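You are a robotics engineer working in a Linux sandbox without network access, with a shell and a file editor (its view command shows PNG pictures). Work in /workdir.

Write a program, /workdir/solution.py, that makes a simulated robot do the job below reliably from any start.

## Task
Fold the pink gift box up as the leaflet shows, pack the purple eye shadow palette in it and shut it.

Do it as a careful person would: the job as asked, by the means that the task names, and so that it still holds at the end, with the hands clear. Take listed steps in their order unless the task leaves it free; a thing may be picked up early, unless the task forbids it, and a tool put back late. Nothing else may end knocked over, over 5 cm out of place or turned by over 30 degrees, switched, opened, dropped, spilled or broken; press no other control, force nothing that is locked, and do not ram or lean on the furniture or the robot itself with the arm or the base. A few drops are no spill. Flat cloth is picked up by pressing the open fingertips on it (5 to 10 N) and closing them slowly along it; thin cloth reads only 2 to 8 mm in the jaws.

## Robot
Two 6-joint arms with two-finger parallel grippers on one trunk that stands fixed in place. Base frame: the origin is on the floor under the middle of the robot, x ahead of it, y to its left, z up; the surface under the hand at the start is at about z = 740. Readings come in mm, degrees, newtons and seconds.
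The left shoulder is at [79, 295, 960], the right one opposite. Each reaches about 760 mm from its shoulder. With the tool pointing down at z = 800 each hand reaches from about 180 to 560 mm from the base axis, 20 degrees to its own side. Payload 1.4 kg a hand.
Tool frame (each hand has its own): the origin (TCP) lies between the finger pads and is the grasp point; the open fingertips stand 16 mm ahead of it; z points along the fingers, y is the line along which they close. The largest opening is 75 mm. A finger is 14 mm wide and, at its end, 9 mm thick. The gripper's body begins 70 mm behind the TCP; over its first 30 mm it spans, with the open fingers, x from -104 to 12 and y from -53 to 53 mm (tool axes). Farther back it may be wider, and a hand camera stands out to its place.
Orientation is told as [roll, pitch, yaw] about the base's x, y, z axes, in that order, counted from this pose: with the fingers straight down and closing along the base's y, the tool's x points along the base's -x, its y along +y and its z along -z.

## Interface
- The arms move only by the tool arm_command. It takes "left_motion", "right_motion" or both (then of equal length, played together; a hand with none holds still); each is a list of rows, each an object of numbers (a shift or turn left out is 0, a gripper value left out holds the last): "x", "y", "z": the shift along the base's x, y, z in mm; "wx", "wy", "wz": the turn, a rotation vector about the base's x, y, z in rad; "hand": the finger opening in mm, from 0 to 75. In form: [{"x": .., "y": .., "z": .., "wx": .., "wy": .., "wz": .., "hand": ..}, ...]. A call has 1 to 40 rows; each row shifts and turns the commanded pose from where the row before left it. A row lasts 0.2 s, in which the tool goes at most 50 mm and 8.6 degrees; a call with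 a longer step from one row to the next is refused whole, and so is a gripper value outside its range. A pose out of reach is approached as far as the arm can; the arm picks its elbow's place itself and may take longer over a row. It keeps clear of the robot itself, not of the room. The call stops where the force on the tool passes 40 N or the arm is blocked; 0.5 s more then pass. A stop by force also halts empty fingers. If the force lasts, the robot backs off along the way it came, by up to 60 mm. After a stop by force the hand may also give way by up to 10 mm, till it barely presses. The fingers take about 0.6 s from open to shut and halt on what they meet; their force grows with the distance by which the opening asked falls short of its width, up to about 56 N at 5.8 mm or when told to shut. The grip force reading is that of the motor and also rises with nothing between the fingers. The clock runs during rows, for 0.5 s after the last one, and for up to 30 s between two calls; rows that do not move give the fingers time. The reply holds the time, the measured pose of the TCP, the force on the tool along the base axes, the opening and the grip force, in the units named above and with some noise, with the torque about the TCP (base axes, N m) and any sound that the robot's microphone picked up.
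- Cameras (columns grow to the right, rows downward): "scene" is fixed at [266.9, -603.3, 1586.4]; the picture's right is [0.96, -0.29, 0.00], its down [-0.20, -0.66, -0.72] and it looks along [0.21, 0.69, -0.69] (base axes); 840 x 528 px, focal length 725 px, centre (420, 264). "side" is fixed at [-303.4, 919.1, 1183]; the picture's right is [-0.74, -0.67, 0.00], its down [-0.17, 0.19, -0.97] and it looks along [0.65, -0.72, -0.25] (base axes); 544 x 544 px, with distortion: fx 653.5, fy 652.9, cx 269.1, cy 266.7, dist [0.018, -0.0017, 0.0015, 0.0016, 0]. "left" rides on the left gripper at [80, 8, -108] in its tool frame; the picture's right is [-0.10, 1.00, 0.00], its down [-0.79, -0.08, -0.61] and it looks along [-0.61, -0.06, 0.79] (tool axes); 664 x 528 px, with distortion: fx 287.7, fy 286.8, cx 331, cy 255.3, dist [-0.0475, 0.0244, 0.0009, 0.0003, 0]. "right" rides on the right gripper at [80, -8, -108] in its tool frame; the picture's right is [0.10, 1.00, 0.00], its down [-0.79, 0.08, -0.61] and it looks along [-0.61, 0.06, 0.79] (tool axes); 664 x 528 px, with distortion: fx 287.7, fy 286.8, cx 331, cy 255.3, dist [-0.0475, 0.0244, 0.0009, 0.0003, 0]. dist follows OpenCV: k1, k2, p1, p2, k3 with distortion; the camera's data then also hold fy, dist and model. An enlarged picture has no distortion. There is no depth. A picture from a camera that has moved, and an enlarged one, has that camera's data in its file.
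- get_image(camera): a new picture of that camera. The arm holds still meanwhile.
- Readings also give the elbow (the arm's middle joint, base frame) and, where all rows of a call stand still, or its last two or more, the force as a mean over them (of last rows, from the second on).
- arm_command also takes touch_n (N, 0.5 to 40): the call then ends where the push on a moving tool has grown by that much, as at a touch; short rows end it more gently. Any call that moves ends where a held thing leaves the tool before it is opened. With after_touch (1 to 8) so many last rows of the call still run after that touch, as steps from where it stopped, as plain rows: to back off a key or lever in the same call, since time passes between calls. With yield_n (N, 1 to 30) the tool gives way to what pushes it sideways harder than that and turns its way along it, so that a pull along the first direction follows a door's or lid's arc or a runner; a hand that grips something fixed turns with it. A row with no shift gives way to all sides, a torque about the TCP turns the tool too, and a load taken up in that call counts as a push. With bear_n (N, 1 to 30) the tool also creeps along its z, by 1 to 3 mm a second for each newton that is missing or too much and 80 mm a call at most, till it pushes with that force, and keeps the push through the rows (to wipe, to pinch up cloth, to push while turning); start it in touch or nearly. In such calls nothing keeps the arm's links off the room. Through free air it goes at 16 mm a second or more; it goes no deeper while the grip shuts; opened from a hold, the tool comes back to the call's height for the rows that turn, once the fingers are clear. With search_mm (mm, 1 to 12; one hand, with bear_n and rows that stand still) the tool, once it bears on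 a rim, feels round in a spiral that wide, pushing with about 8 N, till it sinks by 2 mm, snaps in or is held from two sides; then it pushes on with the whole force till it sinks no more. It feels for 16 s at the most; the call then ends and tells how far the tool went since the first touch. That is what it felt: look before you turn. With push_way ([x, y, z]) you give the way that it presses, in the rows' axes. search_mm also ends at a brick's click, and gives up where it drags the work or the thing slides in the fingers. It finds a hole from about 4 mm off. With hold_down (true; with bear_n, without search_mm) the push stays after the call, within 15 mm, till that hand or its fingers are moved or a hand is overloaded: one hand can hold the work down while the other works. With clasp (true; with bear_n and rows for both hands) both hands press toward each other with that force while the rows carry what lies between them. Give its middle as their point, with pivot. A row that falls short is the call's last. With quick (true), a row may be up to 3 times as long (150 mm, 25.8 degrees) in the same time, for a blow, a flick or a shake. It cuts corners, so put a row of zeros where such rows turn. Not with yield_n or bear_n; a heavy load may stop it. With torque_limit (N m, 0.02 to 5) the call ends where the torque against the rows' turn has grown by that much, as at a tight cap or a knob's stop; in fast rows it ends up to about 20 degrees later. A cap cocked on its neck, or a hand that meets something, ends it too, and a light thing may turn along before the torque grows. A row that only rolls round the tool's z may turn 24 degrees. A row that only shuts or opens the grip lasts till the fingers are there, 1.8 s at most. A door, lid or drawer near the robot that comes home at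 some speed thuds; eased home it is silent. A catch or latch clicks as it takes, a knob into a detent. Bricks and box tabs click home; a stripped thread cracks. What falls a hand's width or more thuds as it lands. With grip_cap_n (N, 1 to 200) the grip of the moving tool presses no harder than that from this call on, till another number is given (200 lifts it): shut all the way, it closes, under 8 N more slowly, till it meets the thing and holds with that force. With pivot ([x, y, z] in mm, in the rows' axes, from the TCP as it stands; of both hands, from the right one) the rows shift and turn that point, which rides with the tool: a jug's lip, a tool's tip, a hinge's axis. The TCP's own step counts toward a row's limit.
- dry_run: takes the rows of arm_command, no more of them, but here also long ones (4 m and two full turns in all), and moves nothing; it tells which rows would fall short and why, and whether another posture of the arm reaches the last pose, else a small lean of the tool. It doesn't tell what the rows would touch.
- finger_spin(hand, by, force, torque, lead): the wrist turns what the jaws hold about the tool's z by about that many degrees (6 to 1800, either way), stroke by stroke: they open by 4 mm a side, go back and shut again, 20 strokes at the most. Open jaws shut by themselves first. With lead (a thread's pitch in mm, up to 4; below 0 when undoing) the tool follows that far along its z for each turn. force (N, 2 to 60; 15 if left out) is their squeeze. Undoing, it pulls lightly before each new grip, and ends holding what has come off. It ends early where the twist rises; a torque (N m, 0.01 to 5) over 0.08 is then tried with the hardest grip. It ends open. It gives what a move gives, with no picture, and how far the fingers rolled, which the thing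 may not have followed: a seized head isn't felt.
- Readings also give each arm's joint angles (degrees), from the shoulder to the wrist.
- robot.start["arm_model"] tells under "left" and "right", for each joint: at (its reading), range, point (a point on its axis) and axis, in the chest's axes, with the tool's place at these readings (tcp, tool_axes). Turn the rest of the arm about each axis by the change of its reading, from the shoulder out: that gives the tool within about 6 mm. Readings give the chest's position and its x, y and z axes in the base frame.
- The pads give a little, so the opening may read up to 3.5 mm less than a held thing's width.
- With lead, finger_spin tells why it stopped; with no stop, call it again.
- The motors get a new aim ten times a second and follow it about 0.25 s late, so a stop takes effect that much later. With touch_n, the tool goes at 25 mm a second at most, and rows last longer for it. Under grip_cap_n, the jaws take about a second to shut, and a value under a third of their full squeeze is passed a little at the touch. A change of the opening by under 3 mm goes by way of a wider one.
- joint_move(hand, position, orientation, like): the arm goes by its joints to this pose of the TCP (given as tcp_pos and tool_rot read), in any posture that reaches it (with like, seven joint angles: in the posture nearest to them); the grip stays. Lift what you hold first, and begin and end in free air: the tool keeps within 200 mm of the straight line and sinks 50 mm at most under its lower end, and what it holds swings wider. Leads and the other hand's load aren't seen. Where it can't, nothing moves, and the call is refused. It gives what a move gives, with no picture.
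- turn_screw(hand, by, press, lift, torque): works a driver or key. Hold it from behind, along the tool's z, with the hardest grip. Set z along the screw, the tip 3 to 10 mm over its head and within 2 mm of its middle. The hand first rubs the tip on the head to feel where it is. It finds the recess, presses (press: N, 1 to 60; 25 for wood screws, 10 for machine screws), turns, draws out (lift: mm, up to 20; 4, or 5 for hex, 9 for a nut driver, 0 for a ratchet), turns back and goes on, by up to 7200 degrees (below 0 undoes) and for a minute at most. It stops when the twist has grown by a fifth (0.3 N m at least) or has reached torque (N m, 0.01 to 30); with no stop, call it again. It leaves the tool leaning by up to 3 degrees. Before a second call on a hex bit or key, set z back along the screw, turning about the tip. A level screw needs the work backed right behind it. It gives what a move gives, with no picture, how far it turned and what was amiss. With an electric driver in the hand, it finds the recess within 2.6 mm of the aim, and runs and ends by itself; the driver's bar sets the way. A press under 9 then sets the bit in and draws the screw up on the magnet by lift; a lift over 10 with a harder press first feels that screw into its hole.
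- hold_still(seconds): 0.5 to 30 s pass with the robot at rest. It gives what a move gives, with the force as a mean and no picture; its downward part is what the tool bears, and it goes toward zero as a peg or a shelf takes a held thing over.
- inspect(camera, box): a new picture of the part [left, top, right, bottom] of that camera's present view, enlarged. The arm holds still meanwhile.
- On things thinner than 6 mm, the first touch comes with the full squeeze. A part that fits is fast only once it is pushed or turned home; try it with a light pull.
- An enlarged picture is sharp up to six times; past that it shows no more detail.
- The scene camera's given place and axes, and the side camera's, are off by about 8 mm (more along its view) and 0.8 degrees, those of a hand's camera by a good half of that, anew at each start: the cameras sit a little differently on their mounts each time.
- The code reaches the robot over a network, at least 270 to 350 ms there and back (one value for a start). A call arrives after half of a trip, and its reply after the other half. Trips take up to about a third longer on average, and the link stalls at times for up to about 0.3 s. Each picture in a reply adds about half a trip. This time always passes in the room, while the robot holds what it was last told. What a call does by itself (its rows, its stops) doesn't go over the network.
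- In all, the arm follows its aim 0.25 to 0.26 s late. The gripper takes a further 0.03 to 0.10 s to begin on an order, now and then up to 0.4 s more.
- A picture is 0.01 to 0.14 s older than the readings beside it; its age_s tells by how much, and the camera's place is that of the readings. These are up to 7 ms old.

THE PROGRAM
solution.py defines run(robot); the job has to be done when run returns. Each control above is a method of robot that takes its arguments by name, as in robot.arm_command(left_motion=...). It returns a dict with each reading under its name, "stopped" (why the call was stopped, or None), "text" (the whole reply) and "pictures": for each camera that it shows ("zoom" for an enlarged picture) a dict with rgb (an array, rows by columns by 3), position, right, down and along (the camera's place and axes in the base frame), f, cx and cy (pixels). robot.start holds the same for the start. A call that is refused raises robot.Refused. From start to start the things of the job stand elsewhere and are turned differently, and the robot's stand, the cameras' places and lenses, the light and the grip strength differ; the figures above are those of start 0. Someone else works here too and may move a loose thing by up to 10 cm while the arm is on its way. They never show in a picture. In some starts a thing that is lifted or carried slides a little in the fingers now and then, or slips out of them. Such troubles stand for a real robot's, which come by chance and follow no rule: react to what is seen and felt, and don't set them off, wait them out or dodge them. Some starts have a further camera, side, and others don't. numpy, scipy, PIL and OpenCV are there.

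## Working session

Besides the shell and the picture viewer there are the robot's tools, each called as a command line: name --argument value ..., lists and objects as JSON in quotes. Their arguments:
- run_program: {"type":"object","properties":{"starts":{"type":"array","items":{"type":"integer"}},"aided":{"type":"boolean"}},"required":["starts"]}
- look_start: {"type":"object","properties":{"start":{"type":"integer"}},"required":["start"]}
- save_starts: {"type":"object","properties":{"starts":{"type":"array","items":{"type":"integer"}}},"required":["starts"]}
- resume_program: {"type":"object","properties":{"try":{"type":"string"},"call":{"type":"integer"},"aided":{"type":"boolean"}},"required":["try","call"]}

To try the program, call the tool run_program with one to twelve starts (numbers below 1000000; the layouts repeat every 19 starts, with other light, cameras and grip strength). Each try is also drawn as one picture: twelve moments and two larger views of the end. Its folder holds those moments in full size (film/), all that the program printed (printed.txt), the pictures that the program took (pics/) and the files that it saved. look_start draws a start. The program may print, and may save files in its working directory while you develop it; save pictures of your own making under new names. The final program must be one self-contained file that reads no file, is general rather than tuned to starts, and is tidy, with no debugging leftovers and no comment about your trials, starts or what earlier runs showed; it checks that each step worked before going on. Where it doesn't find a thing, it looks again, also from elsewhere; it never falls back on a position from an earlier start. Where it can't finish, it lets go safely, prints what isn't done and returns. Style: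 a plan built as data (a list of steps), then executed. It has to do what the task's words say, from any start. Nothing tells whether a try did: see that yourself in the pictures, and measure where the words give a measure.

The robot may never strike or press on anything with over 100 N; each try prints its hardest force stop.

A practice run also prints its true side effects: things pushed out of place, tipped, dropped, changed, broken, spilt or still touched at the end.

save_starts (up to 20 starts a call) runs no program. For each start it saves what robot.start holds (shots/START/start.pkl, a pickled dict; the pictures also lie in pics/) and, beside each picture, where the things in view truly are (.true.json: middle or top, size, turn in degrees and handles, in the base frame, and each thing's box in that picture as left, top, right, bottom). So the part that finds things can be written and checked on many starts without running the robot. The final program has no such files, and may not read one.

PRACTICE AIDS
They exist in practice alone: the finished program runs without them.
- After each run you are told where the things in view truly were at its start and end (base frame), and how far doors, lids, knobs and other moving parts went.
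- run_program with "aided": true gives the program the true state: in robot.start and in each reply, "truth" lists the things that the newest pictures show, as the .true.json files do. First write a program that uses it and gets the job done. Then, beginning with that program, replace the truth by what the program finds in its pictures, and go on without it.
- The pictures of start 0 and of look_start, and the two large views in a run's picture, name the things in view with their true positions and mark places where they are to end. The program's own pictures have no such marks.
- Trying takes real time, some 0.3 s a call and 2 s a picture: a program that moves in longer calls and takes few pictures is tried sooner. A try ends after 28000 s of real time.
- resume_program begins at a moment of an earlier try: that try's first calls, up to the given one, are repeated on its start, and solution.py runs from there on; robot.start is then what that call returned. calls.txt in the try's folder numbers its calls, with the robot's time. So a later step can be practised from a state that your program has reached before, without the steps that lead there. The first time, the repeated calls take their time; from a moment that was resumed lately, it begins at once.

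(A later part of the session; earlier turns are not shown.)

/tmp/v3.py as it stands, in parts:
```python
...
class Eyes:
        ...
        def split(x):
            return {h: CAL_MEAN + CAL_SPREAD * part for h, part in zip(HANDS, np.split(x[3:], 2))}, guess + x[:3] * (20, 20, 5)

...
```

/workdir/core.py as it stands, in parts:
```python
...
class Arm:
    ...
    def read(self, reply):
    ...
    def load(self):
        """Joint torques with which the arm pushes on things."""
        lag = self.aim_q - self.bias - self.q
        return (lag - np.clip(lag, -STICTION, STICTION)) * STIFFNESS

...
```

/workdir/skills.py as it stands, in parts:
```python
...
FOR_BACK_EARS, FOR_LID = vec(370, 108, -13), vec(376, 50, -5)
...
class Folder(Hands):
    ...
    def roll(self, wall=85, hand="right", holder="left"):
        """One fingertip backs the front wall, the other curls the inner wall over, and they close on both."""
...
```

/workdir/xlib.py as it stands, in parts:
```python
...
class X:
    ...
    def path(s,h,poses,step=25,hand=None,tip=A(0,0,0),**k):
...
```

```bash
cd /workdir && cat lab.py && cat /tmp/ed.py && python - <<'E'
import pickle
L=pickle.load(open('runs/057_start168/log.pkl','rb'))
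for c in range(325,331):
    n,r,t=L[c]; print(c,n,r['stopped'],r['right_ft_force'],r['right_moment'],r['right_grip_width'],r['right_grasp_force'],{k:t.get(k) for k in('front','top','inner','fearL','fearR','sideL','sideR')})
E
```

```text
"""my own small physics stand-in for the robot (development only)"""
import numpy as np, mujoco, cv2
from scipy.spatial.transform import Rotation as Rot
from core import *
import vis
LONG={'sideL':'left side','sideR':'right side','fearL':'left front ear','fearR':'right front ear','bearL':'left back ear','bearR':'right back ear','front':'front wall','top':'wall top','inner':'inner wall','back':'back wall','lid':'lid','flap':'lid flap','wingL':'left lid wing','wingR':'right lid wing'}
CREASE={'side':106,'fear':38,'bear':38,'front':153,'top':178,'inner':148,'back':153,'lid':145,'flap':134,'wing':90}
S=lambda *a:' '.join('%.6f'%(x/1000) for x in np.ravel(a))
def build(mu,mut,mup):
    assets=[]
    def mesh(n,pts): assets.append('<mesh name="%s" vertex="%s"/>'%(n,S(pts))); return n
    def panel(n,org):
        par,pt,ax,poly=vis.PANELS[n]; p=np.array(poly,float)
        if n=='base': p=p*[.985,.98]
        if n[:4]=='side': p=p*[1,.99]
        o=vec(pt[0],pt[1],0)*(np.abs(np.array([ax[1],ax[0],0])))
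        a=cv2.contourArea(p.astype(np.float32))
        pts=[(x-o[0],y-o[1],z) for x,y in p for z in(-1.5,1.5)]
        if n[1:4]=='ear': pts=[(x,y,z*.15 if abs(x)<80 else z) for x,y,z in pts]+[(x*1.12,y,z) for x,y,z in pts if abs(x)<80]
        g='<geom name="%s" type="mesh" mesh="%s" mass="%f" class="card"/>'%(n,mesh(n,pts),a*0.55e-6)
        kids=''.join(panel(k,o) for k in vis.PANELS if vis.PANELS[k][0]==n and k[:3]!='tab')
        j='<freejoint name="box"/>' if par is None else '<joint name="%s" axis="%d %d 0" range="-60 180" stiffness="1" frictionloss="%f" damping="%f" armature="2e-5"/>'%(n,*ax,1e-4*min(153,CREASE[n.rstrip('LR')]),3e-5*CREASE[n.rstrip('LR')])
        return '<body name="%s" pos="%s">%s%s%s</body>'%(n,S(o-org),j,g,kids)
    def arm(h):
        s=-1 if h=='left' else 1; fl=np.radians([.2,.6,.55,.6,.3,.25])*[80,80,80,10,10,10]*.6
        J=lambda i,ax,ref=0:'<joint name="%s%d" axis="%s" ref="%f" frictionloss="%f" damping="%f" armature="%f" solimpfriction=".999 .9999 .001" solreffriction=".004 1"/>'%(h,i,ax,ref,fl[i],[5,5,5,1.,1.,.6][i],[.03,.03,.03,.002,.002,.002][i])
        I=lambda m,z:'<inertial pos="0 0 %f" mass="%f" diaginertia=".002 .002 .001"/>'%(z,m)
        def finger(k,n):
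            gs=''.join(f'<geom name="{h}{n}{i}" type="box" size="{S((x1-x0)/2,t/2,(z1-z0)/2)}" pos="{S((x0+x1)/2,k*t/2,-(z0+z1)/2)}" class="hand"/>' for i,(z0,z1,x0,x1,t) in enumerate(((0,9.3,-7,7,8),(9.3,28,-31,7,8.5),(28,47,-50,8,13),(47,66,-72,10,15),(66,86,-104,12,15.5))))
            return f'<body name="{h}{n}" gravcomp="1"><joint name="{h}{n}" type="slide" axis="0 {k} 0" range="-.003 .0378" damping="150" armature=".2"/><inertial pos="0 0 -.04" mass=".07" diaginertia="1e-4 1e-4 1e-4"/>{gs}</body>'
        hand=f'''<body name="{h}hand" pos="{S(44,0,182.3)}" gravcomp="1">{I(.4,-.11)}<geom name="{h}body" type="box" size="{S(58,50,15)}" pos="{S(-46,0,-101)}" class="hand"/><geom name="{h}motor" type="cylinder" size="{S(34,45)}" pos="{S(-44,0,-160)}" class="hand"/><geom name="{h}cam" type="box" size="{S(22,22,20)}" pos="{S(88,-8*s,-138)}" class="hand"/>{finger(1,'A')}{finger(-1,'B')}</body>'''
        b=lambda pos,j,i,inner,g='':'<body pos="%s" gravcomp="1">%s%s%s%s</body>'%(S(*pos),j,i,g,inner)
        cap=lambda L,r,n:f'<geom name="{h}{n}" type="capsule" fromto="0 0 0 0 0 {L/1000}" size="{r/1000}" class="hand"/>'
        return b((60,-300*s,960),J(0,'0 0 1'),I(.3,0),b((20,0,0),J(1,'0 1 0'),I(1.2,.13),b((0,0,264),J(2,'0 1 0',13.76),I(1,.12),b((0,0,252.2),J(3,'0 1 0',-13.76),I(.45,.04),b((0,0,74),J(4,'1 0 0'),I(.4,0),b((0,0,0),J(5,'0 0 1'),I(.1,.02),hand)),cap(74,35,'wrist')),cap(252,32,'fore'))))
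    box=panel('base',vec(0,0,0)); arms=arm('left').replace('class="hand"','class="handL"')+arm('right').replace('class="hand"','class="handR"')
    act=''.join(f'<position joint="{h}{i}" kp="{k}"/>' for h in HANDS for i,k in enumerate([80,80,80,10,10,10]))+''.join(f'<position joint="{h}A" kp="{2*2*9700}" forcerange="-112 112"/>' for h in HANDS)
    eq=''.join(f'<joint joint1="{h}A" joint2="{h}B" solref=".003 1" solimp=".99 .999 .001"/>' for h in HANDS)
    eq+=''.join(f'<joint name="latch{n}" joint1="{n}" polycoef="1.5708 0 0 0 0" active="false" solref=".01 1" solimp=".99 .999 .001"/>' for n in('front','top','inner'))
    return f'''<mujoco><option timestep=".001" cone="elliptic" impratio="10" integrator="implicitfast"/><default><geom solref=".003 1" solimp=".98 .999 .0005"/>
<default class="card"><geom friction="{mup}" contype="1" conaffinity="7"/></default><default class="handL"><geom friction="{mu}" contype="2" conaffinity="5" mass="0"/></default><default class="handR"><geom friction="{mu}" contype="4" conaffinity="3" mass="0"/></default></default>
<asset>{''.join(assets)}</asset><worldbody><geom name="table" type="plane" size="2 2 .1" pos="0 0 .74" priority="1" friction="{mut}" conaffinity="7"/>{box}<body name="pal" pos="0.4 -0.6 .749"><freejoint name="pal"/><geom name="pal" type="box" size=".048 .027 .009" mass=".08" class="card"/></body>{arms}</worldbody><equality>{eq}</equality><actuator>{act}</actuator></mujoco>'''
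class Lab:
    class Refused(Exception): pass
    def __init__(s,box,ang={},k=0.003,My=.002,mu=.7,mut=.45,mup=.65,q0=None):
        s.m=m=mujoco.MjModel.from_xml_string(build(mu,mut,mup)); s.d=d=mujoco.MjData(m); s.names=list(LONG)
        s.ix=np.array([m.joint(n).qposadr[0] for n in s.names]); s.rest=np.array([float(ang.get(n,0)) for n in s.names]); s.peak=np.where(s.rest>18,s.rest/.59,np.where(s.rest>1,s.rest+13,0)); s.jid=[m.joint(n).id for n in s.names]; s.My=np.array([My*CREASE[n.rstrip('LR')] for n in s.names])
        for n in s.names: m.jnt_stiffness[m.joint(n).id]=k*CREASE[n.rstrip('LR')]; d.joint(n).qpos=np.radians(ang.get(n,0))
        s.place('box',box,741.5)
        s.arm={}; s.cmd={}; s.asked={h:75. for h in HANDS}; s.set=dict(s.asked); s.cap={h:200 for h in HANDS}; s.log=[]; s.latched=False; s.frames=[]; s.worst={}
        for i,h in enumerate(HANDS):
            a=Arm.__new__(Arm); a.root=shift(60,300 if h=='left' else -300,960); s.arm[h]=a
            s.cmd[h]=shift(280,330 if h=='left' else -330,930)@DOWN@inv(TIP); q=np.radians(a.solve(s.cmd[h]@TIP))
            for j in range(6): d.joint(h+str(j)).qpos=q[j]
            d.ctrl[6*i:6*i+6]=q; d.joint(h+'A').qpos=d.joint(h+'B').qpos=d.ctrl[12+i]=.0375
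        s.run(.2); d.time=0; s.start=s.reply()
    def place(s,n,p,z): s.d.joint(n).qpos=np.r_[p[0]/1000,p[1]/1000,z/1000,np.cos(np.radians(p[2])/2),0,0,np.sin(np.radians(p[2])/2)]
    def width(s,h): return 1000*float(s.d.joint(h+'A').qpos[0]+s.d.joint(h+'B').qpos[0])
    def q(s,h): return np.degrees([s.d.joint(h+str(j)).qpos[0] for j in range(6)])
    def angles(s): return dict(zip(s.names,np.degrees(s.d.qpos[s.ix])))
    def run(s,t,aims=None):
        d=s.d; n=int(round(t/.01)); c0=d.ctrl[:12].copy()
        for k in range(n):
            if aims is not None: d.ctrl[:12]=c0+(aims-c0)*(k+1)/n
            for i,h in enumerate(HANDS):
                w=s.width(h); tgt=s.asked[h] if s.asked[h]>0 else -4.; v=1.25 if s.cap[h]>60 or tgt>s.set[h] else .22
                s.set[h]=max(s.set[h]+np.clip(tgt-s.set[h],-v,v),w-min(s.cap[h]*.65,56)/9.7); d.ctrl[12+i]=s.set[h]/2000
            a=np.degrees(d.qpos[s.ix]); s.peak=P=np.maximum(s.peak,a); over=np.maximum(P-14,0)
            fast=np.maximum(14,.42*P+8*np.minimum(1,over/25)); slow=np.maximum(13,.41*P)
            s.rest=np.maximum(s.rest,a-fast); s.rest+=np.clip(np.where(a-s.rest>9,P-slow-s.rest,0),0,None)*.01/3*(over>0); s.rest=np.minimum(s.rest,a+fast)
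            s.m.qpos_spring[s.ix]=np.radians(s.rest); s.m.jnt_stiffness[s.jid]=s.My*(.76+.24*np.exp(-over/12))/np.radians(fast)
            if not s.latched and a[6]>80 and abs(a[7]+a[8]-180)<6 and abs(a[7]-90)<12:
                s.latched=True; d.eq_active[2:5]=1; s.log.append('click')
            mujoco.mj_step(s.m,d,10)
    def contacts(s,least=.5):
        out={}; f=np.zeros(6)
        for i,c in enumerate(s.d.contact):
            mujoco.mj_contactForce(s.m,s.d,i,f); k=tuple(sorted((s.m.geom(c.geom1).name,s.m.geom(c.geom2).name))); out[k]=out.get(k,0)+f[0]
        return {'-'.join(k).replace('left','l').replace('right','r'):round(v,1) for k,v in out.items() if v>least and not('table' in k and ('base' in k or 'pal' in k))}
    def pose(s,n):
        b=s.d.body(n); T=shift(*(b.xpos*1000)); T[:3,:3]=b.xmat.reshape(3,3); return T
    def reply(s):
        r=dict(stopped=None,text='\n'.join(s.log),clock=round(s.d.time,1),pictures={},heard='click' if 'click' in s.log else None); s.log=[]
        for i,h in enumerate(HANDS):
            q=s.q(h); g=-1 if h=='left' else 1; T=s.arm[h].chain(q)[6]@inv(TIP)
            r[h+'_joint angles']=[g*q[0],q[1],0,q[2],q[3],g*q[4]+90,g*q[5]]; r[h+'_tcp_pos']=list(T[:3,3])
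            r[h+'_tool_rot']=list(Rot.from_matrix((T@inv(DOWN))[:3,:3]).as_euler('xyz',degrees=True)); r[h+'_grip_width']=max(0,s.width(h)); r[h+'_grasp_force']=max(0,-s.d.actuator_force[12+i]/2)
        yaw=lambda T:np.degrees(np.arctan2(T[1,0],T[0,0])); B=s.pose('base'); P=s.pose('pal')
        r['truth']=[dict(name='pink gift box',centre=B[:3,3],yaw=yaw(B),tilt=np.degrees(np.arccos(min(1,B[2,2])))),dict(name='purple eye shadow palette',centre=P[:3,3],yaw=yaw(P))]+[dict(name='pink gift box '+LONG[n],now=round(a,1)) for n,a in s.angles().items()]
        return r
    def arm_command(s,left_motion=None,right_motion=None,grip_cap_n=None,**k):
        mo={'left':left_motion,'right':right_motion}
        for h in HANDS:
            if mo[h] and grip_cap_n: s.cap[h]=grip_cap_n
        for j in range(len(left_motion or right_motion)):
            aims=s.d.ctrl[:12].copy()
            for i,h in enumerate(HANDS):
                if not mo[h]: continue
                row=mo[h][j]; v=vec(*(row.get(c,0) for c in('x','y','z','wx','wy','wz')))
                if np.linalg.norm(v[:3])>50 or np.linalg.norm(v[3:])>np.radians(8.6): raise s.Refused('row too long %s'%row)
                T=twist(np.r_[0,0,0,np.degrees(v[3:])])@s.cmd[h]; T[:3,3]=s.cmd[h][:3,3]+v[:3]; s.cmd[h]=T
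                aims[6*i:6*i+6]=np.radians(s.arm[h].solve(T@TIP)); s.asked[h]=row.get('hand',s.asked[h])
            s.run(.2,aims); s.watch()
        s.run(.4); s.watch(); return s.reply()
    def watch(s):
        for h in HANDS:
            lag=np.linalg.norm((s.arm[h].chain(s.q(h))[6]@inv(TIP))[:3,3]-s.cmd[h][:3,3])
            if lag>108 and not any('lag' in l for l in s.log): s.log.append('%s lag %.0f'%(h,lag))
        for k,v in s.contacts(.05).items():
            if any(w in k for w in('body','motor','cam','wrist','fore')) and k not in s.worst: s.worst[k]=v; s.log.append('HIT %s %s'%(k,v))
        s.frames.append((s.d.time,s.d.qpos.copy(),s.angles(),s.contacts()))
    def hold_still(s,seconds): s.run(min(seconds,4)); return s.reply()
    def dry_run(s,**k): return dict(text='')
    def get_image(s,camera): return s.reply()
    def trace(s,names,t0=0,t1=1e9,every=1):
        for t,_,a,c in [f for f in s.frames if t0<=f[0]<=t1][::every]: print('%5.1f'%t,' '.join('%s=%.0f'%(n,a[n]) for n in names),' '.join('%s:%s'%kv for kv in c.items()))
    def picture(s,times,view,half=(110,70),scale=2,cols=4,out='/tmp/m.png',low=12,skip=()):
        """view: frame whose x is right and z up; parallel rays along its +y"""
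        d=mujoco.MjData(s.m); ims=[]
        for t in times:
            f=min(s.frames,key=lambda f:abs(f[0]-t)); d.qpos[:]=f[1]; mujoco.mj_kinematics(s.m,d); polys=[]
            for g in range(s.m.ngeom):
                n=s.m.geom(g).name; ty=s.m.geom_type[g]; sz=s.m.geom_size[g]
                if ty==0 or any(k in n for k in skip): continue
                if ty==7: i=s.m.geom_dataid[g]; P=s.m.mesh_vert[s.m.mesh_vertadr[i]:][:s.m.mesh_vertnum[i]]
                elif ty==6: P=np.array([(x,y,z) for x in(-1,1) for y in(-1,1) for z in(-1,1)])*sz
                else: P=np.array([(sz[0]*np.cos(a),sz[0]*np.sin(a),z*sz[1]) for a in np.arange(8)*np.pi/4 for z in(-1,1)])
                P=apply(inv(view),(P@d.geom_xmat[g].reshape(3,3).T+d.geom_xpos[g])*1000); polys.append((n,P))
            im=np.full((2*half[1]*scale,2*half[0]*scale,3),255,np.uint8)
            px=lambda P:np.round(np.c_[P[:,0]+half[0],2*half[1]-low-P[:,2]]*scale).astype(np.int32)
            for n,P in sorted(polys,key=lambda p:-p[1][:,1].mean()):
                col=(200,0,0) if n[:4]=='left' else (0,130,0) if n[:5]=='right' else (0,0,230) if n[-1] not in 'LR' else (200,120,230)
                cv2.polylines(im,[cv2.convexHull(px(P))],True,col,1,cv2.LINE_AA)
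            cv2.putText(im,'%.1f'%f[0],(3,14),0,.45,(0,0,0),1); im[:,-1]=0; im[-1]=0; ims.append(im)
        while len(ims)%cols: ims.append(ims[0]*0+255)
        cv2.imwrite(out,np.vstack([np.hstack(ims[i:i+cols]) for i in range(0,len(ims),cols)]))
def lab(box,ang={},err=0,seed=0,**k):
    import dev
    sim=Lab(box,ang,**k); robot=dev.Spy(sim); body=Body(robot); rs=np.random.RandomState(seed)
    for a in body.arms.values():
        a.cal=np.zeros(24); a.cal[12:15]=rs.randn(3)*err; a.cal[3:6]=rs.randn(3)*err*.1; a.resync(); a.lost=False; a.opening=75
    return sim,robot,body
import re
def sub(f,a,b):
    s=open('/workdir/'+f).read(); assert s.count(a)==1,(f,a,s.count(a)); open('/workdir/'+f,'w').write(s.replace(a,b))
def between(f,a,z,b):
    s=open('/workdir/'+f).read(); i=s.index(a); k=s.index(z,i) if z else len(s); open('/workdir/'+f,'w').write(s[:i]+b+s[k:])
325 arm_command None [-1.1, -5.3, 1.8] [-0.08, 0.08, 0.05] 40.1 1.3 {'front': 84.8, 'top': 53.7, 'inner': 18.9, 'fearL': 95.6, 'fearR': 98.0, 'sideL': 78.2, 'sideR': 76.7}
326 arm_command None [-1.7, -1.2, 10.0] [0.25, -0.02, 0.02] 33.7 1.0 {'front': 90.9, 'top': 63.7, 'inner': 33.6, 'fearL': 97.1, 'fearR': 105.1, 'sideL': 84.8, 'sideR': 85.7}
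327 arm_command None [-0.8, -0.2, 9.6] [0.18, 0.01, 0.01] 33.7 1.6 {'front': 90.8, 'top': 64.9, 'inner': 34.1, 'fearL': 96.9, 'fearR': 104.6, 'sideL': 85.1, 'sideR': 86.3}
328 arm_command None [-0.9, 0.2, 5.0] [0.11, -0.01, 0.01] 33.4 0.3 {'front': 88.0, 'top': 97.2, 'inner': 41.9, 'fearL': 89.5, 'fearR': 89.5, 'sideL': 90.0, 'sideR': 90.0}
329 arm_command stopped in row 10 (right hand): the held thing left the tool; the commanded pose is now the measured one [1.4, 1.8, -0.8] [0.0, 0.03, 0.03] 30.3 2.1 {'front': 88.1, 'top': 41.3, 'inner': 106.9, 'fearL': 89.4, 'fearR': 89.4, 'sideL': 86.4, 'sideR': 86.4}
330 arm_command None [2.0, 1.2, -0.1] [-0.02, 0.05, 0.02] 20.6 0.6 {'front': 89.1, 'top': 53.1, 'inner': 110.5, 'fearL': 89.5, 'fearR': 89.5, 'sideL': 87.4, 'sideR': 87.4}
```

```bash
cd /workdir && cat > /tmp/rs3.py <<'E'
import glob,re,pickle
for f in sorted(glob.glob('/workdir/runs/0[56]*/say.txt')):
    L=open(f).read().split('\n')
    try: i=next(k for k,l in enumerate(L) if 'step roll' in l)
    except StopIteration: continue
    cs=[int(l.split()[0]) for l in L[i+1:i+8] if ' curl ' in l]
    if len(cs)<3: continue
    try: G=pickle.load(open(f.replace('say.txt','log.pkl'),'rb'))
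    except Exception: continue
    def d(c):
        n,r,t=G[c]; return 'z%.0f w%.1f g%2.0f f%.0f t%2.0f i%3.0f e%3.0f%s'%(r['right_tcp_pos'][2]-756,r['right_grip_width'],r['right_grasp_force'],t.get('front',0),t.get('top',0),t.get('inner',0),max(t.get('fearR',0),t.get('fearL',0)),' STOP' if r['stopped'] else '')
    print(f[14:17],f[23:26].strip('/'),' | '.join(d(c) for c in (cs[1],cs[2]-1,cs[2])))
E
python /tmp/rs3.py; grep -n "" runs/061_start219/calls.txt | head -3
```

```text
050 58 z43 w32.8 g 1 f91 t66 i 26 e110 | z23 w32.8 g 1 f88 t97 i 36 e 90 | z4 w30.5 g 5 f89 t97 i 52 e 90
050 60 z39 w33.4 g 1 f91 t61 i 34 e110 | z30 w33.7 g 1 f86 t86 i 34 e 91 | z5 w28.0 g 8 f91 t97 i 55 e 90
050 62 z41 w34.1 g 1 f92 t61 i 32 e106 | z40 w34.1 g 0 f91 t64 i 32 e106 | z9 w28.0 g 1 f89 t95 i 60 e 90
050 64 z39 w34.7 g 6 f90 t65 i 26 e112 | z27 w33.6 g 1 f87 t95 i 26 e 90 | z5 w30.3 g 4 f89 t97 i 53 e 90
050 65 z40 w33.4 g 1 f92 t42 i 56 e103 | z38 w33.2 g 1 f91 t46 i 59 e102 | z6 w30.5 g 5 f90 t76 i 73 e 92
050 67 z41 w34.0 g 2 f91 t66 i 29 e107 | z26 w33.4 g 1 f88 t97 i 37 e 90 | z5 w29.8 g 3 f89 t98 i 54 e 90
050 68 z38 w34.0 g 2 f88 t79 i 24 e100 | z31 w34.0 g 1 f87 t95 i 26 e 89 | z6 w31.7 g 6 f89 t96 i 52 e 90
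050 70 z41 w33.8 g 2 f92 t67 i 19 e112 | z34 w33.8 g 2 f89 t85 i 19 e107 | z38 w29.7 g 2 f90 t84 i 23 e106
050 71 z40 w33.7 g 2 f91 t64 i 30 e107 | z19 w33.3 g 1 f88 t97 i 37 e 90 | z6 w28.7 g 6 f91 t97 i 55 e 90
050 72 z39 w32.7 g 1 f91 t73 i 22 e110 | z27 w32.7 g 1 f88 t97 i 31 e 90 | z5 w30.5 g 5 f89 t98 i 53 e 90
050 74 z27 w33.8 g 1 f88 t97 i 38 e 90 | z27 w33.8 g 1 f88 t97 i 38 e 90 | z5 w30.3 g 3 f89 t98 i 55 e 90
050 75 z37 w33.8 g 1 f91 t72 i 30 e106 | z25 w33.5 g 1 f87 t96 i 32 e 90 | z5 w30.1 g 6 f91 t96 i 54 e 90
054 103 z40 w33.5 g 1 f91 t62 i 32 e108 | z24 w33.5 g 1 f88 t97 i 36 e 90 | z6 w30.7 g 5 f89 t97 i 52 e 90
054 108 z40 w33.7 g 1 f91 t64 i 27 e109 | z27 w33.2 g 1 f87 t96 i 29 e 90 | z6 w33.5 g 2 f88 t97 i 50 e 90
054 114 z38 w33.7 g 2 f91 t66 i 29 e107 | z22 w33.0 g 1 f88 t97 i 33 e 89 | z4 w30.7 g 3 f89 t98 i 55 e 90
054 116 z38 w33.5 g 1 f91 t72 i 32 e101 | z29 w33.4 g 1 f88 t97 i 31 e 90 | z3 w30.3 g 3 f89 t98 i 55 e 90
054 117 z39 w32.9 g 2 f91 t68 i 24 e110 | z24 w32.8 g 1 f88 t97 i 29 e 90 | z4 w29.5 g 6 f91 t97 i 53 e 90
054 118 z42 w33.6 g 2 f92 t69 i 19 e111 | z34 w33.4 g 1 f89 t90 i 19 e101 | z35 w30.3 g 0 f89 t89 i 27 e 99
054 119 z39 w33.8 g 1 f91 t73 i 19 e108 | z29 w33.4 g 1 f87 t96 i 26 e 93 | z3 w30.3 g 2 f88 t98 i 54 e 90
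054 120 z37 w33.6 g 1 f88 t63 i 40 e 98 | z25 w33.6 g 1 f87 t90 i 39 e 89 | z9 w29.8 g 1 f88 t98 i 54 e 90
055 121 z34 w34.1 g 3 f91 t64 i 38 e103 | z17 w34.2 g 1 f88 t97 i 38 e 90 | z4 w30.6 g 6 f90 t96 i 52 e 90
055 123 z35 w33.4 g 2 f90 t72 i 35 e102 | z25 w33.1 g 1 f87 t90 i 37 e 89 | z5 w31.2 g 6 f91 t96 i 52 e 90
055 124 z43 w33.5 g 1 f92 t66 i 23 e113 | z42 w33.5 g 0 f92 t70 i 23 e113 | z43 w30.1 g 0 f92 t75 i 24 e113
055 125 z40 w33.9 g 2 f91 t64 i 34 e104 | z20 w32.8 g 0 f88 t97 i 40 e 90 | z6 w31.0 g 5 f90 t96 i 52 e 90
055 126 z38 w33.7 g 1 f88 t71 i 28 e103 | z28 w33.7 g 1 f86 t90 i 34 e 89 | z4 w30.2 g 3 f89 t97 i 55 e 90
055 128 z40 w33.4 g 1 f91 t69 i 23 e109 | z26 w33.4 g 1 f88 t97 i 31 e 90 | z5 w29.7 g 2 f88 t98 i 54 e 90
055 129 z41 w33.7 g 2 f91 t62 i 32 e106 | z25 w33.5 g 1 f87 t94 i 34 e 89 | z12 w30.0 g 1 f89 t98 i 54 e 90
055 131 z39 w33.8 g 1 f90 t83 i 20 e104 | z34 w33.4 g 1 f87 t94 i 26 e 92 | z5 w29.9 g 2 f88 t98 i 55 e 90
057 152 z38 w33.8 g 1 f91 t72 i 22 e109 | z24 w33.8 g 1 f88 t97 i 32 e 90 | z3 w30.1 g 4 f88 t98 i 54 e 90
057 154 z42 w33.9 g 1 f91 t69 i 24 e111 | z25 w33.8 g 1 f88 t97 i 33 e 89 | z3 w30.5 g 4 f89 t97 i 52 e 90
057 155 z39 w33.7 g 2 f91 t63 i 31 e107 | z22 w33.6 g 1 f87 t94 i 34 e 90 | z5 w30.1 g 3 f89 t98 i 54 e 90
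057 156 z38 w33.4 g 2 f91 t68 i 32 e106 | z28 w33.6 g 2 f87 t91 i 37 e 89 | z4 w29.8 g 3 f88 t97 i 55 e 90
057 161 z23 w33.5 g 1 f88 t98 i 38 e 90 | z23 w33.5 g 1 f88 t98 i 39 e 90 | z8 w30.9 g 2 f88 t85 i 65 e 89 STOP
057 165 z36 w33.5 g 1 f91 t67 i 33 e104 | z22 w33.4 g 1 f89 t98 i 36 e 90 | z4 w29.9 g 5 f89 t97 i 53 e 90
057 168 z40 w33.7 g 1 f91 t64 i 34 e105 | z20 w33.4 g 0 f88 t97 i 42 e 90 | z8 w30.3 g 2 f88 t41 i107 e 89 STOP
057 170 z40 w34.0 g 1 f91 t73 i 20 e110 | z29 w34.0 g 1 f87 t94 i 29 e 92 | z5 w30.1 g 2 f89 t98 i 55 e 90
058 171 z32 w33.7 g 1 f89 t75 i 39 e 98 | z17 w33.1 g 0 f88 t97 i 40 e 90 | z3 w30.8 g 7 f91 t94 i 55 e 92
058 172 z27 w33.8 g 1 f87 t91 i 43 e 89 | z27 w33.7 g 1 f87 t90 i 45 e 89 | z4 w30.7 g 5 f90 t96 i 53 e 90
058 173 z44 w33.0 g 2 f92 t64 i 24 e110 | z30 w32.9 g 1 f87 t97 i 26 e 90 | z2 w31.0 g 6 f90 t97 i 52 e 90
058 174 z39 w33.6 g 2 f91 t63 i 32 e109 | z19 w33.6 g 1 f88 t96 i 37 e 90 | z4 w30.6 g 5 f90 t97 i 52 e 90
058 175 z39 w33.5 g 1 f91 t71 i 26 e105 | z25 w33.6 g 1 f88 t98 i 33 e 90 | z3 w30.7 g 6 f89 t97 i 52 e 90
058 176 z38 w33.5 g 1 f91 t67 i 33 e105 | z18 w32.9 g 1 f88 t97 i 39 e 90 | z3 w29.9 g 0 f88 t89 i 64 e 89
058 178 z37 w33.5 g 1 f91 t66 i 29 e106 | z14 w33.0 g 1 f88 t97 i 45 e 90 | z5 w30.8 g 6 f91 t96 i 53 e 92
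058 179 z39 w33.6 g 1 f91 t69 i 26 e106 | z27 w33.6 g 2 f88 t98 i 31 e 90 | z5 w30.7 g 5 f89 t97 i 52 e 90
058 180 z39 w33.7 g 2 f91 t64 i 33 e106 | z18 w33.0 g 2 f88 t97 i 39 e 90 | z5 w31.2 g 7 f91 t97 i 52 e 90
058 181 z41 w33.6 g 2 f91 t66 i 32 e107 | z22 w32.8 g 1 f88 t95 i 39 e 90 | z4 w30.7 g 6 f90 t97 i 52 e 90
058 182 z40 w33.3 g 1 f91 t69 i 27 e106 | z30 w33.3 g 1 f87 t91 i 35 e 89 | z5 w30.9 g 6 f90 t97 i 52 e 90
060 211 z40 w33.9 g 1 f90 t70 i 29 e104 | z22 w33.5 g 0 f88 t97 i 36 e 90 | z5 w32.0 g16 f88 t97 i 48 e 90
060 213 z37 w33.5 g 1 f91 t67 i 38 e102 | z24 w33.4 g 1 f87 t90 i 39 e 89 | z4 w30.6 g 5 f91 t96 i 54 e 92
060 214 z40 w33.7 g 1 f91 t65 i 29 e109 | z25 w33.7 g 2 f88 t97 i 34 e 90 | z3 w30.8 g 7 f89 t97 i 52 e 90
1:1 4.0 s arm_command
2:2 7.7 s arm_command
3:3 8.1 s get_image
```

```bash
cd /workdir && export OMP_NUM_THREADS=1 && cat > /tmp/l3.py <<'E'
import sys; sys.path.insert(0,'/tmp'); from l2 import *
import time
dev.ECHO=False
def trial(mu,seed,err=1.5,side=78,top=52,inner=16,verbose=False,mut=.45,mup=.65):
    sim,job=lab(FOR_LID,dict(sideL=side,sideR=side-2,fearL=76,fearR=76,bearL=88,bearR=88,front=37,top=top,inner=inner),mu=mu,err=err,seed=seed,mut=mut,mup=mup)
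    sim.m.jnt_range[sim.m.joint('top').id,1]=np.radians(97)
    sim.peak[7]=97
    dev.LINES.clear(); t0=sim.d.time
    try: job.roll()
    except Trouble as e: say('T',e)
    A=[f[2] for f in sim.frames if f[0]>t0]; k=next((i for i,a in enumerate(A) if a['top']+a['inner']>125),0)
    print('mu',mu,'seed',seed,'min top %.0f'%min(a['top'] for a in A[k:]),'latched',sim.latched,' | '.join(l.split('curl')[1].split('F')[0]+' '.join(x for x in l.split() if x[:3] in('inn','top','fro','fR=')) for l in dev.LINES if ' curl ' in l)[50:],flush=True)
    if verbose: print('\n'.join(dev.LINES))
    return sim,job
if __name__=='__main__':
    for mu in map(float,sys.argv[1].split(',')):
        for seed in range(2): t=time.time(); trial(mu,seed); 
    print(time.time()-t)
E
(python /tmp/l3.py 0.7,1.3 & python /tmp/l3.py 1.0,1.6; wait)
```

```text
mu 0.7 seed 0 min top 70 latched True 5 front=70.9 |  [-16.  -1.  41.] tilt -17 inner=23.7 fR=110.7 top=70.3 front=86.1 |  [-13.  -0.  36.] tilt -1 inner=43.6 fR=101.0 top=73.2 front=84.1
mu 1.0 seed 0 min top 67 latched True 3 front=69.9 |  [-16.  -1.  40.] tilt -17 inner=23.8 fR=113.1 top=70.8 front=86.1 |  [-14.  -1.  36.] tilt -2 inner=46.5 fR=103.5 top=69.4 front=84.5
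mu 1.0 seed 1 min top 81 latched True 0 front=71.9 |  [-13.  -1.  38.] tilt -16 inner=24.3 fR=109.2 top=71.5 front=84.9 |  [-14.  -1.  12.] tilt -0 inner=50.7 fR=89.3 top=93.2 front=88.8
mu 0.7 seed 1 min top 90 latched True 5 front=72.7 |  [-13.  -1.  39.] tilt -16 inner=24.2 fR=107.7 top=71.4 front=85.0 |  [-15.  -1.   8.] tilt -1 inner=54.8 fR=89.3 top=93.1 front=88.8
mu 1.6 seed 0 min top 73 latched True 2 front=70.5 |  [-16.  -1.  40.] tilt -17 inner=23.7 fR=116.1 top=70.8 front=86.6 |  [-14.  -1.  36.] tilt -2 inner=50.0 fR=104.3 top=66.3 front=84.3
mu 1.3 seed 0 min top 66 latched True 7 front=70.4 |  [-16.  -1.  40.] tilt -17 inner=23.9 fR=114.7 top=70.8 front=86.3 |  [-14.  -1.  36.] tilt -2 inner=50.3 fR=104.6 top=65.9 front=85.0
mu 1.6 seed 1 min top 68 latched True 1 front=71.1 |  [-14.  -2.  38.] tilt -16 inner=24.0 fR=113.3 top=70.6 front=86.2 |  [-12.  -1.  33.] tilt -1 inner=51.2 fR=101.9 top=67.2 front=84.5
14.144758701324463
mu 1.3 seed 1 min top 69 latched True 7 front=70.8 |  [-14.  -2.  38.] tilt -16 inner=24.2 fR=112.0 top=70.9 front=85.6 |  [-12.  -1.  33.] tilt -1 inner=50.6 fR=101.8 top=67.8 front=84.8
14.164767980575562
```

```bash
cd /workdir && export OMP_NUM_THREADS=1 && cat > /tmp/l4.py <<'E'
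import sys; sys.path.insert(0,'/tmp'); from l3 import *
for mu in map(float,sys.argv[1].split(',')):
    for seed,side,mup in ((0,84,.4),(1,88,.4),(2,80,.3),(3,88,.65),(4,84,.3)): trial(mu,seed,side=side,mup=mup,err=2)
E
(python /tmp/l4.py 0.5,1.3 & python /tmp/l4.py 0.8,1.0; wait)
```

```text
mu 0.5 seed 0 min top 89 latched True 3 front=70.4 |  [-10.  -1.  36.] tilt -15 inner=33.1 fR=87.4 top=80.6 front=73.5 |  [-13.  -0.  -1.] tilt -0 inner=56.2 fR=89.3 top=92.4 front=88.8
mu 0.8 seed 0 min top 87 latched True 0 front=70.2 |  [-10.  -1.  35.] tilt -15 inner=36.4 fR=87.4 top=78.5 front=74.2 |  [-18.  -1.   8.] tilt -1 inner=54.8 fR=89.3 top=93.2 front=88.9
mu 0.5 seed 1 min top 90 latched True 9 front=72.8 |  [-8. -1. 33.] tilt -15 inner=31.9 fR=87.4 top=81.3 front=74.3 |  [-10.  -1.  -3.] tilt 1 inner=57.2 fR=89.3 top=93.2 front=88.9
mu 0.8 seed 1 min top 89 latched True 7 front=73.1 |  [-8. -2. 32.] tilt -15 inner=35.2 fR=87.5 top=79.3 front=74.8 |  [-15.  -1.   9.] tilt -1 inner=52.1 fR=89.3 top=93.5 front=88.9
mu 0.5 seed 2 min top 89 latched True 5 front=76.8 |  [-8. -1. 31.] tilt -15 inner=31.6 fR=87.7 top=83.8 front=82.1 |  [-7. -1.  0.] tilt 1 inner=57.7 fR=89.3 top=92.3 front=88.9
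mu 0.8 seed 2 min top 90 latched True 2 front=77.3 |  [-9. -2. 31.] tilt -15 inner=31.5 fR=87.9 top=84.4 front=82.9 |  [-10.  -1.  11.] tilt 0 inner=53.3 fR=89.3 top=93.4 front=89.0
mu 0.8 seed 3 min top 82 latched True 1 front=74.7 |  [-10.  -1.  32.] tilt -15 inner=30.9 fR=87.7 top=84.0 front=81.8 |  [-12.  -1.   9.] tilt -0 inner=55.7 fR=89.3 top=93.4 front=88.9
mu 0.5 seed 3 min top 85 latched True 0 front=75.3 |  [-10.  -1.  33.] tilt -15 inner=30.4 fR=87.7 top=84.1 front=81.6 |  [-9. -1.  1.] tilt 1 inner=57.6 fR=89.3 top=92.3 front=88.8
mu 0.8 seed 4 min top 90 latched True 7 front=75.4 |  [-9. -2. 32.] tilt -15 inner=33.7 fR=87.6 top=81.1 front=78.8 |  [-12.  -1.  11.] tilt -0 inner=52.5 fR=89.3 top=93.4 front=88.9
mu 0.5 seed 4 min top 90 latched True 2 front=74.9 |  [-8. -1. 33.] tilt -15 inner=31.9 fR=87.5 top=81.7 front=77.4 |  [-8. -1. -1.] tilt 1 inner=57.6 fR=89.3 top=92.3 front=88.8
mu 1.0 seed 0 min top 90 latched True 2 front=69.5 |  [-11.  -1.  34.] tilt -16 inner=37.0 fR=87.4 top=78.1 front=74.5 |  [-18.  -1.   9.] tilt -1 inner=54.1 fR=89.3 top=93.2 front=88.8
mu 1.3 seed 0 min top 90 latched True 5 front=68.6 |  [-11.  -1.  34.] tilt -16 inner=36.4 fR=87.4 top=78.6 front=75.2 |  [-17.  -1.  11.] tilt -1 inner=53.2 fR=89.3 top=93.3 front=88.8
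mu 1.0 seed 1 min top 90 latched True 9 front=72.6 |  [-8. -2. 32.] tilt -15 inner=36.8 fR=87.5 top=78.4 front=75.0 |  [-15.  -1.  10.] tilt -1 inner=51.7 fR=89.3 top=93.4 front=88.8
mu 1.3 seed 1 min top 90 latched True 2 front=71.7 |  [-9. -2. 32.] tilt -15 inner=37.0 fR=87.5 top=78.3 front=75.5 |  [-15.  -1.  11.] tilt -1 inner=51.1 fR=89.3 top=93.4 front=88.8
mu 1.0 seed 2 min top 90 latched True 4 front=75.6 |  [-9. -2. 30.] tilt -15 inner=31.8 fR=87.9 top=84.4 front=83.0 |  [-10.  -1.  14.] tilt 0 inner=51.1 fR=89.4 top=93.5 front=89.0
mu 1.3 seed 2 min top 87 latched True 3 front=74.2 |  [-9. -2. 30.] tilt -15 inner=32.0 fR=88.0 top=84.7 front=83.3 |  [-10.  -1.  15.] tilt 0 inner=50.3 fR=89.3 top=93.5 front=89.0
mu 1.0 seed 3 min top 82 latched True 7 front=73.8 |  [-10.  -1.  32.] tilt -15 inner=31.6 fR=87.7 top=83.7 front=81.9 |  [-12.  -1.  13.] tilt -0 inner=52.8 fR=89.3 top=93.6 front=88.9
mu 1.3 seed 3 min top 82 latched True 6 front=72.3 |  [-11.  -2.  32.] tilt -15 inner=32.1 fR=87.8 top=83.7 front=82.2 |  [-12.  -1.  14.] tilt -0 inner=51.4 fR=89.3 top=93.5 front=88.9
mu 1.0 seed 4 min top 90 latched True 1 front=74.2 |  [-9. -2. 31.] tilt -15 inner=34.5 fR=87.6 top=80.7 front=78.9 |  [-12.  -1.  12.] tilt -0 inner=51.4 fR=89.3 top=93.4 front=88.9
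mu 1.3 seed 4 min top 87 latched True 8 front=73.1 |  [-9. -2. 31.] tilt -15 inner=33.6 fR=87.7 top=81.6 front=79.7 |  [-12.  -1.  13.] tilt -0 inner=50.1 fR=89.3 top=93.5 front=88.9
```

```bash
cd /workdir && ls old old/v2 && grep -n "def roll" -A62 old/sol_v1.py | tail -34; grep -n "inner\|'top'\|\"top\"\|tab" vis.py | head; grep -n "" runs/061_start219/calls.txt | sed -n '300,345p' | cut -d: -f2- | tr '\n' ';'
```

```text
old:
core.py
ctx12
ctx15
ctx16
dev.py
job.py
see.py
skills.py
skills_ctx10.py
sol_v1.py
sol_v2.py
sol_v3.py
stub_drops.py
v046
v2
v3
vis.py
vis_ctx10.py
vis_ctx12.py

old/v2:
core.py
hands.py
job.py
see.py
skills.py
track.py
vis.py
1322-
1323-        def down(force):
1324-            return Way(H @ shift(-12, 0, 8) @ G, force * PRESS[:3], moment=-H[:3, 1] * 20 * force, opening=30, time=0.8)
1325-
1326-        self.travel(hand, tips(vec(72, 0, 25) + 40 * ray(128), 52, 40).T, 40)
1327-        self.body.settle(hand, 1.5)
1328-        K = self.hover(holder, (0, 2), 25)
1329-        self.must(200, **{holder: [Way(K, speed=40), Way(K, 20 * PRESS)]})
1330-        up = [Way(tips(vec(44, 0, 24) + 40 * ray(128), 52, 40).T, time=0.8), raising(64, 70), raising(74, 135), raising(wall, 190)]
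1331-        for ways in (up, [curling(curl) for curl in np.linspace(start + 8, 112, 5)]):
1332-            self.must(**{hand: ways, holder: self.resisting(K, ways)})
1333-        self.go(holder, Way(K, speed=100))
1334-        self.fly(holder, Way(K @ shift(z=-50)), Way(shift(*R @ vec(-50, 0, 0)) @ K @ shift(z=-50), speed=150))
1335-        self.go(hand, curling(123.5), curling(135), down(5))
1336-        for force in (11, 17):
1337-            if (inv(H) @ self.arms[hand].pose())[2, 3] > 20:
1338-                self.go(hand, down(force))
1339-        self.clinch(hand, H, G)
1340-
1341-    def clinch(self, hand, H, G):
1342-        """Squeezes the front wall and the inner wall together and eases off, so that the tabs drop into their slots."""
1343-        arm = self.arms[hand]
1344-        for opening in (20, 13, 9, 5.5, 9, 5.5, 9, 13):
1345-            self.go(hand, Way(H @ shift(FACE - max(opening, 9.6) / 2, 0, 6) @ G, opening=opening, time=0.8))
1346-        self.go(hand, Way(arm.goal, opening=24, time=1))
1347-        self.fly(hand, Way(shift(z=70) @ arm.goal))
1348-
1349-    def squeeze_front(self, hand="right"):
1350-        """The front stands and its inner wall hangs over the ears: closes the fingers on both."""
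1351-        self.eyes.moved |= {"front", "inner"}
1352-        H = self.hinge("front")
1353-        G = self.best_roll(hand, [H @ shift(-20, 0, z) for z in (6, 80)])
1354-        self.travel(hand, H @ shift(-11, 0, 65) @ G, 36)
1355-        self.body.settle(hand)
15:        "top": ("front", (0, -99.7), (-1, 0), whole((74, -106.3), (74, -99.7))),
16:        "inner": ("top", (0, -106.3), (-1, 0), whole((70.7, -146.9), (74, -106.3))),
29:        panels["tab" + n] = "inner", (0, 0), (1, 0), mirror((26, -149.9), (58, -149.9), (59.5, -146.9), (24.5, -146.9))
35:HINGES = [n for n in NAMES[1:] if not n.startswith("tab")]
102:    """A picture with its camera's pose and the layers that tell card, table and palette apart."""
121:        table = (self.pink <= np.percentile(self.pink, 20) + 0.1)
122:        self.table_magenta, self.table_light = np.median(self.magenta[table]), np.percentile(self.light[table], 70)
123:        over = self.magenta - self.table_magenta
128:        self.shade = small - self.table_light + 2.7
169:    def edges(self, F, reach, inner=True):
300 837.3 s dry_run;301 840.2 s arm_command;302 844.2 s arm_command;303 849.3 s arm_command;304 851.4 s arm_command;305 852.7 s arm_command;306 856.4 s arm_command;307 858.5 s arm_command;308 858.9 s inspect;309 859.5 s inspect;310 864.9 s arm_command;311 866.7 s arm_command;312 867.8 s arm_command;313 871.4 s arm_command;314 875.6 s arm_command;315 881.5 s hold_still;316 884.6 s arm_command;317 886.1 s arm_command;318 891.0 s arm_command;319 891.4 s inspect;320 892.0 s inspect;321 898.3 s arm_command;322 899.5 s arm_command;323 904.4 s arm_command;324 907.3 s arm_command;325 911.5 s arm_command;326 915.5 s arm_command;327 918.2 s arm_command;328 920.7 s arm_command;329 923.1 s arm_command;330 924.8 s arm_command;331 926.5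 s arm_command;332 928.2 s arm_command;333 930.0 s arm_command;334 931.7 s arm_command;335 933.4 s arm_command;336 935.1 s arm_command;337 936.8 s arm_command;338 938.8 s arm_command;339 940.9 s arm_command;340 945.4 s arm_command;341 949.5 s arm_command;342 950.0 s inspect;343 950.6 s inspect;344 958.3 s arm_command;345 963.2 s arm_command;
```

```bash
cd /workdir && ls runs/061_start219/pics | grep -v json | tr '\n' ' ' | cut -c1-1500; echo; grep -B12 -A25 "step roll" runs/050_start65/say.txt | cut -c1-170 | head -60
```

```text
000_left.png 000_right.png 000_scene.png 000_side.png 004_scene.png 005_left.png 009_scene.png 018_scene.png 019_left.png 023_scene.png 032_scene.png 033_left.png 036_left.png 038_left.png 041_left.png 043_left.png 046_left.png 048_left.png 051_left.png 053_left.png 057_right.png 060_right.png 062_right.png 065_right.png 067_right.png 070_right.png 072_right.png 075_right.png 080_zoom.png 081_zoom.png 105_zoom.png 106_zoom.png 107_zoom.png 108_zoom.png 109_zoom.png 110_zoom.png 111_right.png 116_right.png 131_zoom.png 132_zoom.png 133_right.png 145_zoom.png 146_zoom.png 158_zoom.png 159_zoom.png 170_zoom.png 171_zoom.png 183_zoom.png 184_zoom.png 194_zoom.png 195_zoom.png 206_zoom.png 207_zoom.png 217_zoom.png 218_zoom.png 229_zoom.png 230_zoom.png 242_zoom.png 243_zoom.png 257_zoom.png 258_zoom.png 272_zoom.png 273_zoom.png 284_zoom.png 285_zoom.png 296_zoom.png 297_zoom.png 307_zoom.png 308_zoom.png 319_zoom.png 320_zoom.png 330_zoom.png 331_zoom.png 345_zoom.png 346_zoom.png 356_zoom.png 357_zoom.png 368_zoom.png 369_zoom.png 392_zoom.png 393_zoom.png 415_zoom.png 416_zoom.png 428_zoom.png 429_zoom.png 445_zoom.png 446_zoom.png 469_zoom.png 470_zoom.png 484_zoom.png 485_zoom.png 498_zoom.png 499_zoom.png 510_zoom.png 511_zoom.png 524_zoom.png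 525_zoom.png 548_zoom.png 549_zoom.png 563_zoom.png 564_zoom.png 577_zoom.png 578_zoom.png 588_zoom.png 589_zoom.png 602_zoom.png 603_zoom.png 615_zoom.png 616_zoom.png 628_zoom.png 629_zoom.png 641_zoom.png 642_zoom.png 665_zoom.png 

   FIT 289 t=784 q 0.98 [380. 134. -12.] err [1.6 3.1 0.5] top 34/4, inner 13/34
289 move [370. 108. -13.]
   FIT 298 t=807 q 0.99 [369. 108. -12.] err [0.9 2.7 0.5] top 34/4, inner 13/34
298 step raise the front wall
   303 up [-33.   2.  96.] tilt -54 F [-3.  0. -2.] w 54.0 g 0 inner=49.3 fL=87.8 fR=87.7 top=8.0 front=83.7
   FIT 310 t=850 q 0.99 [369. 109. -12.] err [0.9 3.4 0.8] front 44/47, top 34/4, inner 9/35
310 move [376.  50.  -5.]
   FIT 319 t=873 q 0.99 [376.  50.  -4.] err [1.  2.7 0.4] top 34/4, inner 7/35
319 step crease the top of the front wall
   325 pinch [26. -7. 33.] tilt -7 F [ 0. -0. -4.] w 6.4 g 14 inner=24.4 top=9.1 front=54.8
   326 bent 118 [47. -9. 13.] tilt 30 F [  3.  -1. -19.] w 3.5 g 51 inner=41.6 top=70.4 front=17.1
   FIT 332 t=910 q 0.99 [379.  54.  -4.] err [1.1 2.5 0.6] front 30/29, top 53/42, inner 12/26
332 step roll the front wall over the ears and click it home
   339 curl [-7. -1. 40.] tilt -52 F [-7.  1. -2.] w 40.0 g 2 inner=39.0 fL=93.5 fR=93.8 sL=77.8 sR=77.7 top=43.9 front=83.9
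   340 curl [-15.  -1.  42.] tilt -17 F [ -1.  -0. -14.] w 33.4 g 1 inner=55.5 fL=102.7 fR=102.7 sL=82.1 sR=82.1 top=41.8 front=91.9
   343 curl [-7. -2.  3.] tilt 1 F [ 0. -0. -5.] w 30.5 g 5 inner=72.9 fL=92.2 fR=92.2 sL=87.8 sR=87.8 top=75.9 front=90.0
   344 clinch [-7. -1.  3.] tilt 0 F [0. 0. 0.] w 20.0 g 2 inner=98.5 top=66.7 front=88.7
   345 clinch [-5.  0.  6.] tilt -0 F [0. 0. 0.] w 12.4 g 2 inner=106.0 top=69.2 front=89.5
   346 clinch [-3.  0.  5.] tilt 0 F [0. 0. 0.] w 9.0 g 7 inner=110.1 top=69.9 front=90.0
   347 clinch [-3.  0.  4.] tilt 0 F [0. 0. 1.] w 8.5 g 32 inner=110.1 top=70.0 front=90.0
   348 clinch [-3.  1.  7.] tilt 0 F [-0.  0. -0.] w 9.2 g 7 inner=110.3 top=69.8 front=90.0
   349 clinch [-2.  1.  6.] tilt 0 F [-0.  0.  0.] w 8.5 g 32 inner=110.4 top=69.7 front=90.0
   350 clinch [-2.  1.  6.] tilt 0 F [-0.  0.  0.] w 9.3 g 6 inner=110.8 top=69.2 front=90.0
   351 clinch [-5.  1.  9.] tilt 0 F [-0. -0. -1.] w 13.2 g 2 inner=107.1 top=67.0 front=89.5
   FIT 357 t=975 q 0.99 [385.  49.  -4.] err [1.7 3.5 0.1] front 50/52, top 56/43, inner 57/65
357 step roll the front wall over the ears and click it home
   364 curl [-7. -3. 38.] tilt -51 F [-4.  0.  0.] w 39.8 g 2 inner=62.1 fL=90.8 fR=90.8 sL=80.3 sR=80.3 top=38.9 front=87.3
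   365 curl [-15.  -3.  35.] tilt -21 F [-5.  0. -4.] w 34.3 g 2 inner=74.1 fL=94.5 fR=94.5 sL=81.5 sR=81.5 top=35.3 front=91.1
   NOTE 368 ['right hand out of reach, approached as far as the arm can: row 7 (row 7: the arm would meet the other arm; short by 4.0 mm and 1.0']
   368 curl [-22.   2.  26.] tilt -8 F [0. 0. 0.] w 25.2 g 2 inner=90.3 fL=89.2 fR=89.2 sL=85.0 sR=84.9 top=50.3 front=87.6
   NOTE 369 ['right hand out of reach, approached as far as the arm can: row 1 (row 1: the arm would meet the other arm; short by 14.0 mm and 3.']
   369 harder [-20.   2.  25.] tilt -7 F [0. 0. 0.] w 32.7 g 0 inner=82.8 fL=89.1 fR=89.1 sL=85.2 sR=85.3 top=52.1 front=86.4
   NOTE 370 ['right hand out of reach, approached as far as the arm can: row 1 (row 1: the arm would meet the other arm; short by 7.0 mm and 1.0']
   370 harder [-17.   2.  18.] tilt -6 F [0. 0. 0.] w 29.9 g 2 inner=89.2 fL=89.2 fR=89.2 sL=85.7 sR=85.7 top=55.0 front=87.5
   NOTE 371 ['right hand out of reach, approached as far as the arm can: row 1 (row 1: the arm would meet the other arm; short by 5.0 mm and 2.0']
   371 clinch [-15.   0.  13.] tilt -5 F [0. 0. 0.] w 20.6 g 3 inner=103.2 top=56.8 front=88.7
   NOTE 372 ['right hand out of reach, approached as far as the arm can: row 1 (row 1: the arm would meet the other arm; short by 4.0 mm and 2.0']
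   372 clinch [-14.   1.  13.] tilt -5 F [0. 0. 0.] w 16.6 g 2 inner=106.2 top=60.8 front=89.0
   NOTE 373 ['right hand out of reach, approached as far as the arm can: row 2 (row 2: the arm would meet the other arm; short by 3.0 mm and 1.0']
   373 clinch [-12.   0.  13.] tilt -4 F [0. 0. 0.] w 9.0 g 5 inner=113.2 top=66.4 front=90.1
   NOTE 374 ['right hand out of reach, approached as far as the arm can: row 1 (row 1: the arm would meet the other arm; short by 4.0 mm and 1.0']
   374 clinch [-12.   0.  13.] tilt -4 F [0. 0. 0.] w 8.4 g 32 inner=113.4 top=66.4 front=90.2
   NOTE 375 ['right hand out of reach, approached as far as the arm can: row 1 (row 1: the arm would meet the other arm; short by 5.0 mm and 1.0']
   375 clinch [-12.   0.  13.] tilt -4 F [0. 0. 0.] w 9.1 g 6 inner=112.9 top=66.9 front=90.1
   376 clinch [-12.  -1.  13.] tilt -4 F [ 2. -0.  2.] w 8.5 g 23 inner=113.0 top=66.9 front=90.1
   377 clinch [-12.  -0.  13.] tilt -4 F [ 2. -0.  1.] w 9.4 g 3 inner=112.2 top=67.2 front=90.1
   378 clinch [-12.  -1.  12.] tilt -4 F [ 2. -0.  2.] w 12.3 g 2 inner=109.4 top=65.2 front=89.7
   FIT 384 t=1037 q 0.99 [385.  48.  -4.] err [1.8 2.6 0.2] front 50/52, top 56/43, inner 58/67
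385 step roll the front wall over the ears and click it home
   392 curl [-8. -2. 38.] tilt -51 F [-5.  0. -0.] w 40.4 g 2 inner=63.3 fL=91.0 fR=91.0 sL=80.4 sR=80.4 top=38.5 front=87.6
393 TROUBLE a move was stopped
   FIT 401 t=1079 q 0.99 [385.  60.  -4.] err [2.3 2.7 0.2] front 50/52, top 56/40, inner 55/66
401 step roll the front wall over the ears and click it home
   408 curl [-8. -1. 39.] tilt -52 F [-5. -0. -1.] w 40.1 g 1 inner=63.2 fL=89.5 fR=89.5 sL=80.3 sR=80.3 top=38.8 front=86.3
409 TROUBLE a move was stopped
   FIT 417 t=1118 q 0.99 [385.  69.  -3.] err [0.8 2.7 0.7] front 51/52, top 56/40, inner 55/67
417 move [376.  50.  -5.]
   FIT 427 t=1141 q 0.99 [379.  48.  -4.] err [1.2 1.6 0.5] top 56/43, inner 58/67
427 step roll the front wall over the ears and click it home
   432 curl [-8. -1. 40.] tilt -51 F [-5.  0. -1.] w 39.7 g 1 inner=63.2 fL=89.4 fR=89.4 sL=80.3 sR=80.3 top=39.1 front=86.2
```

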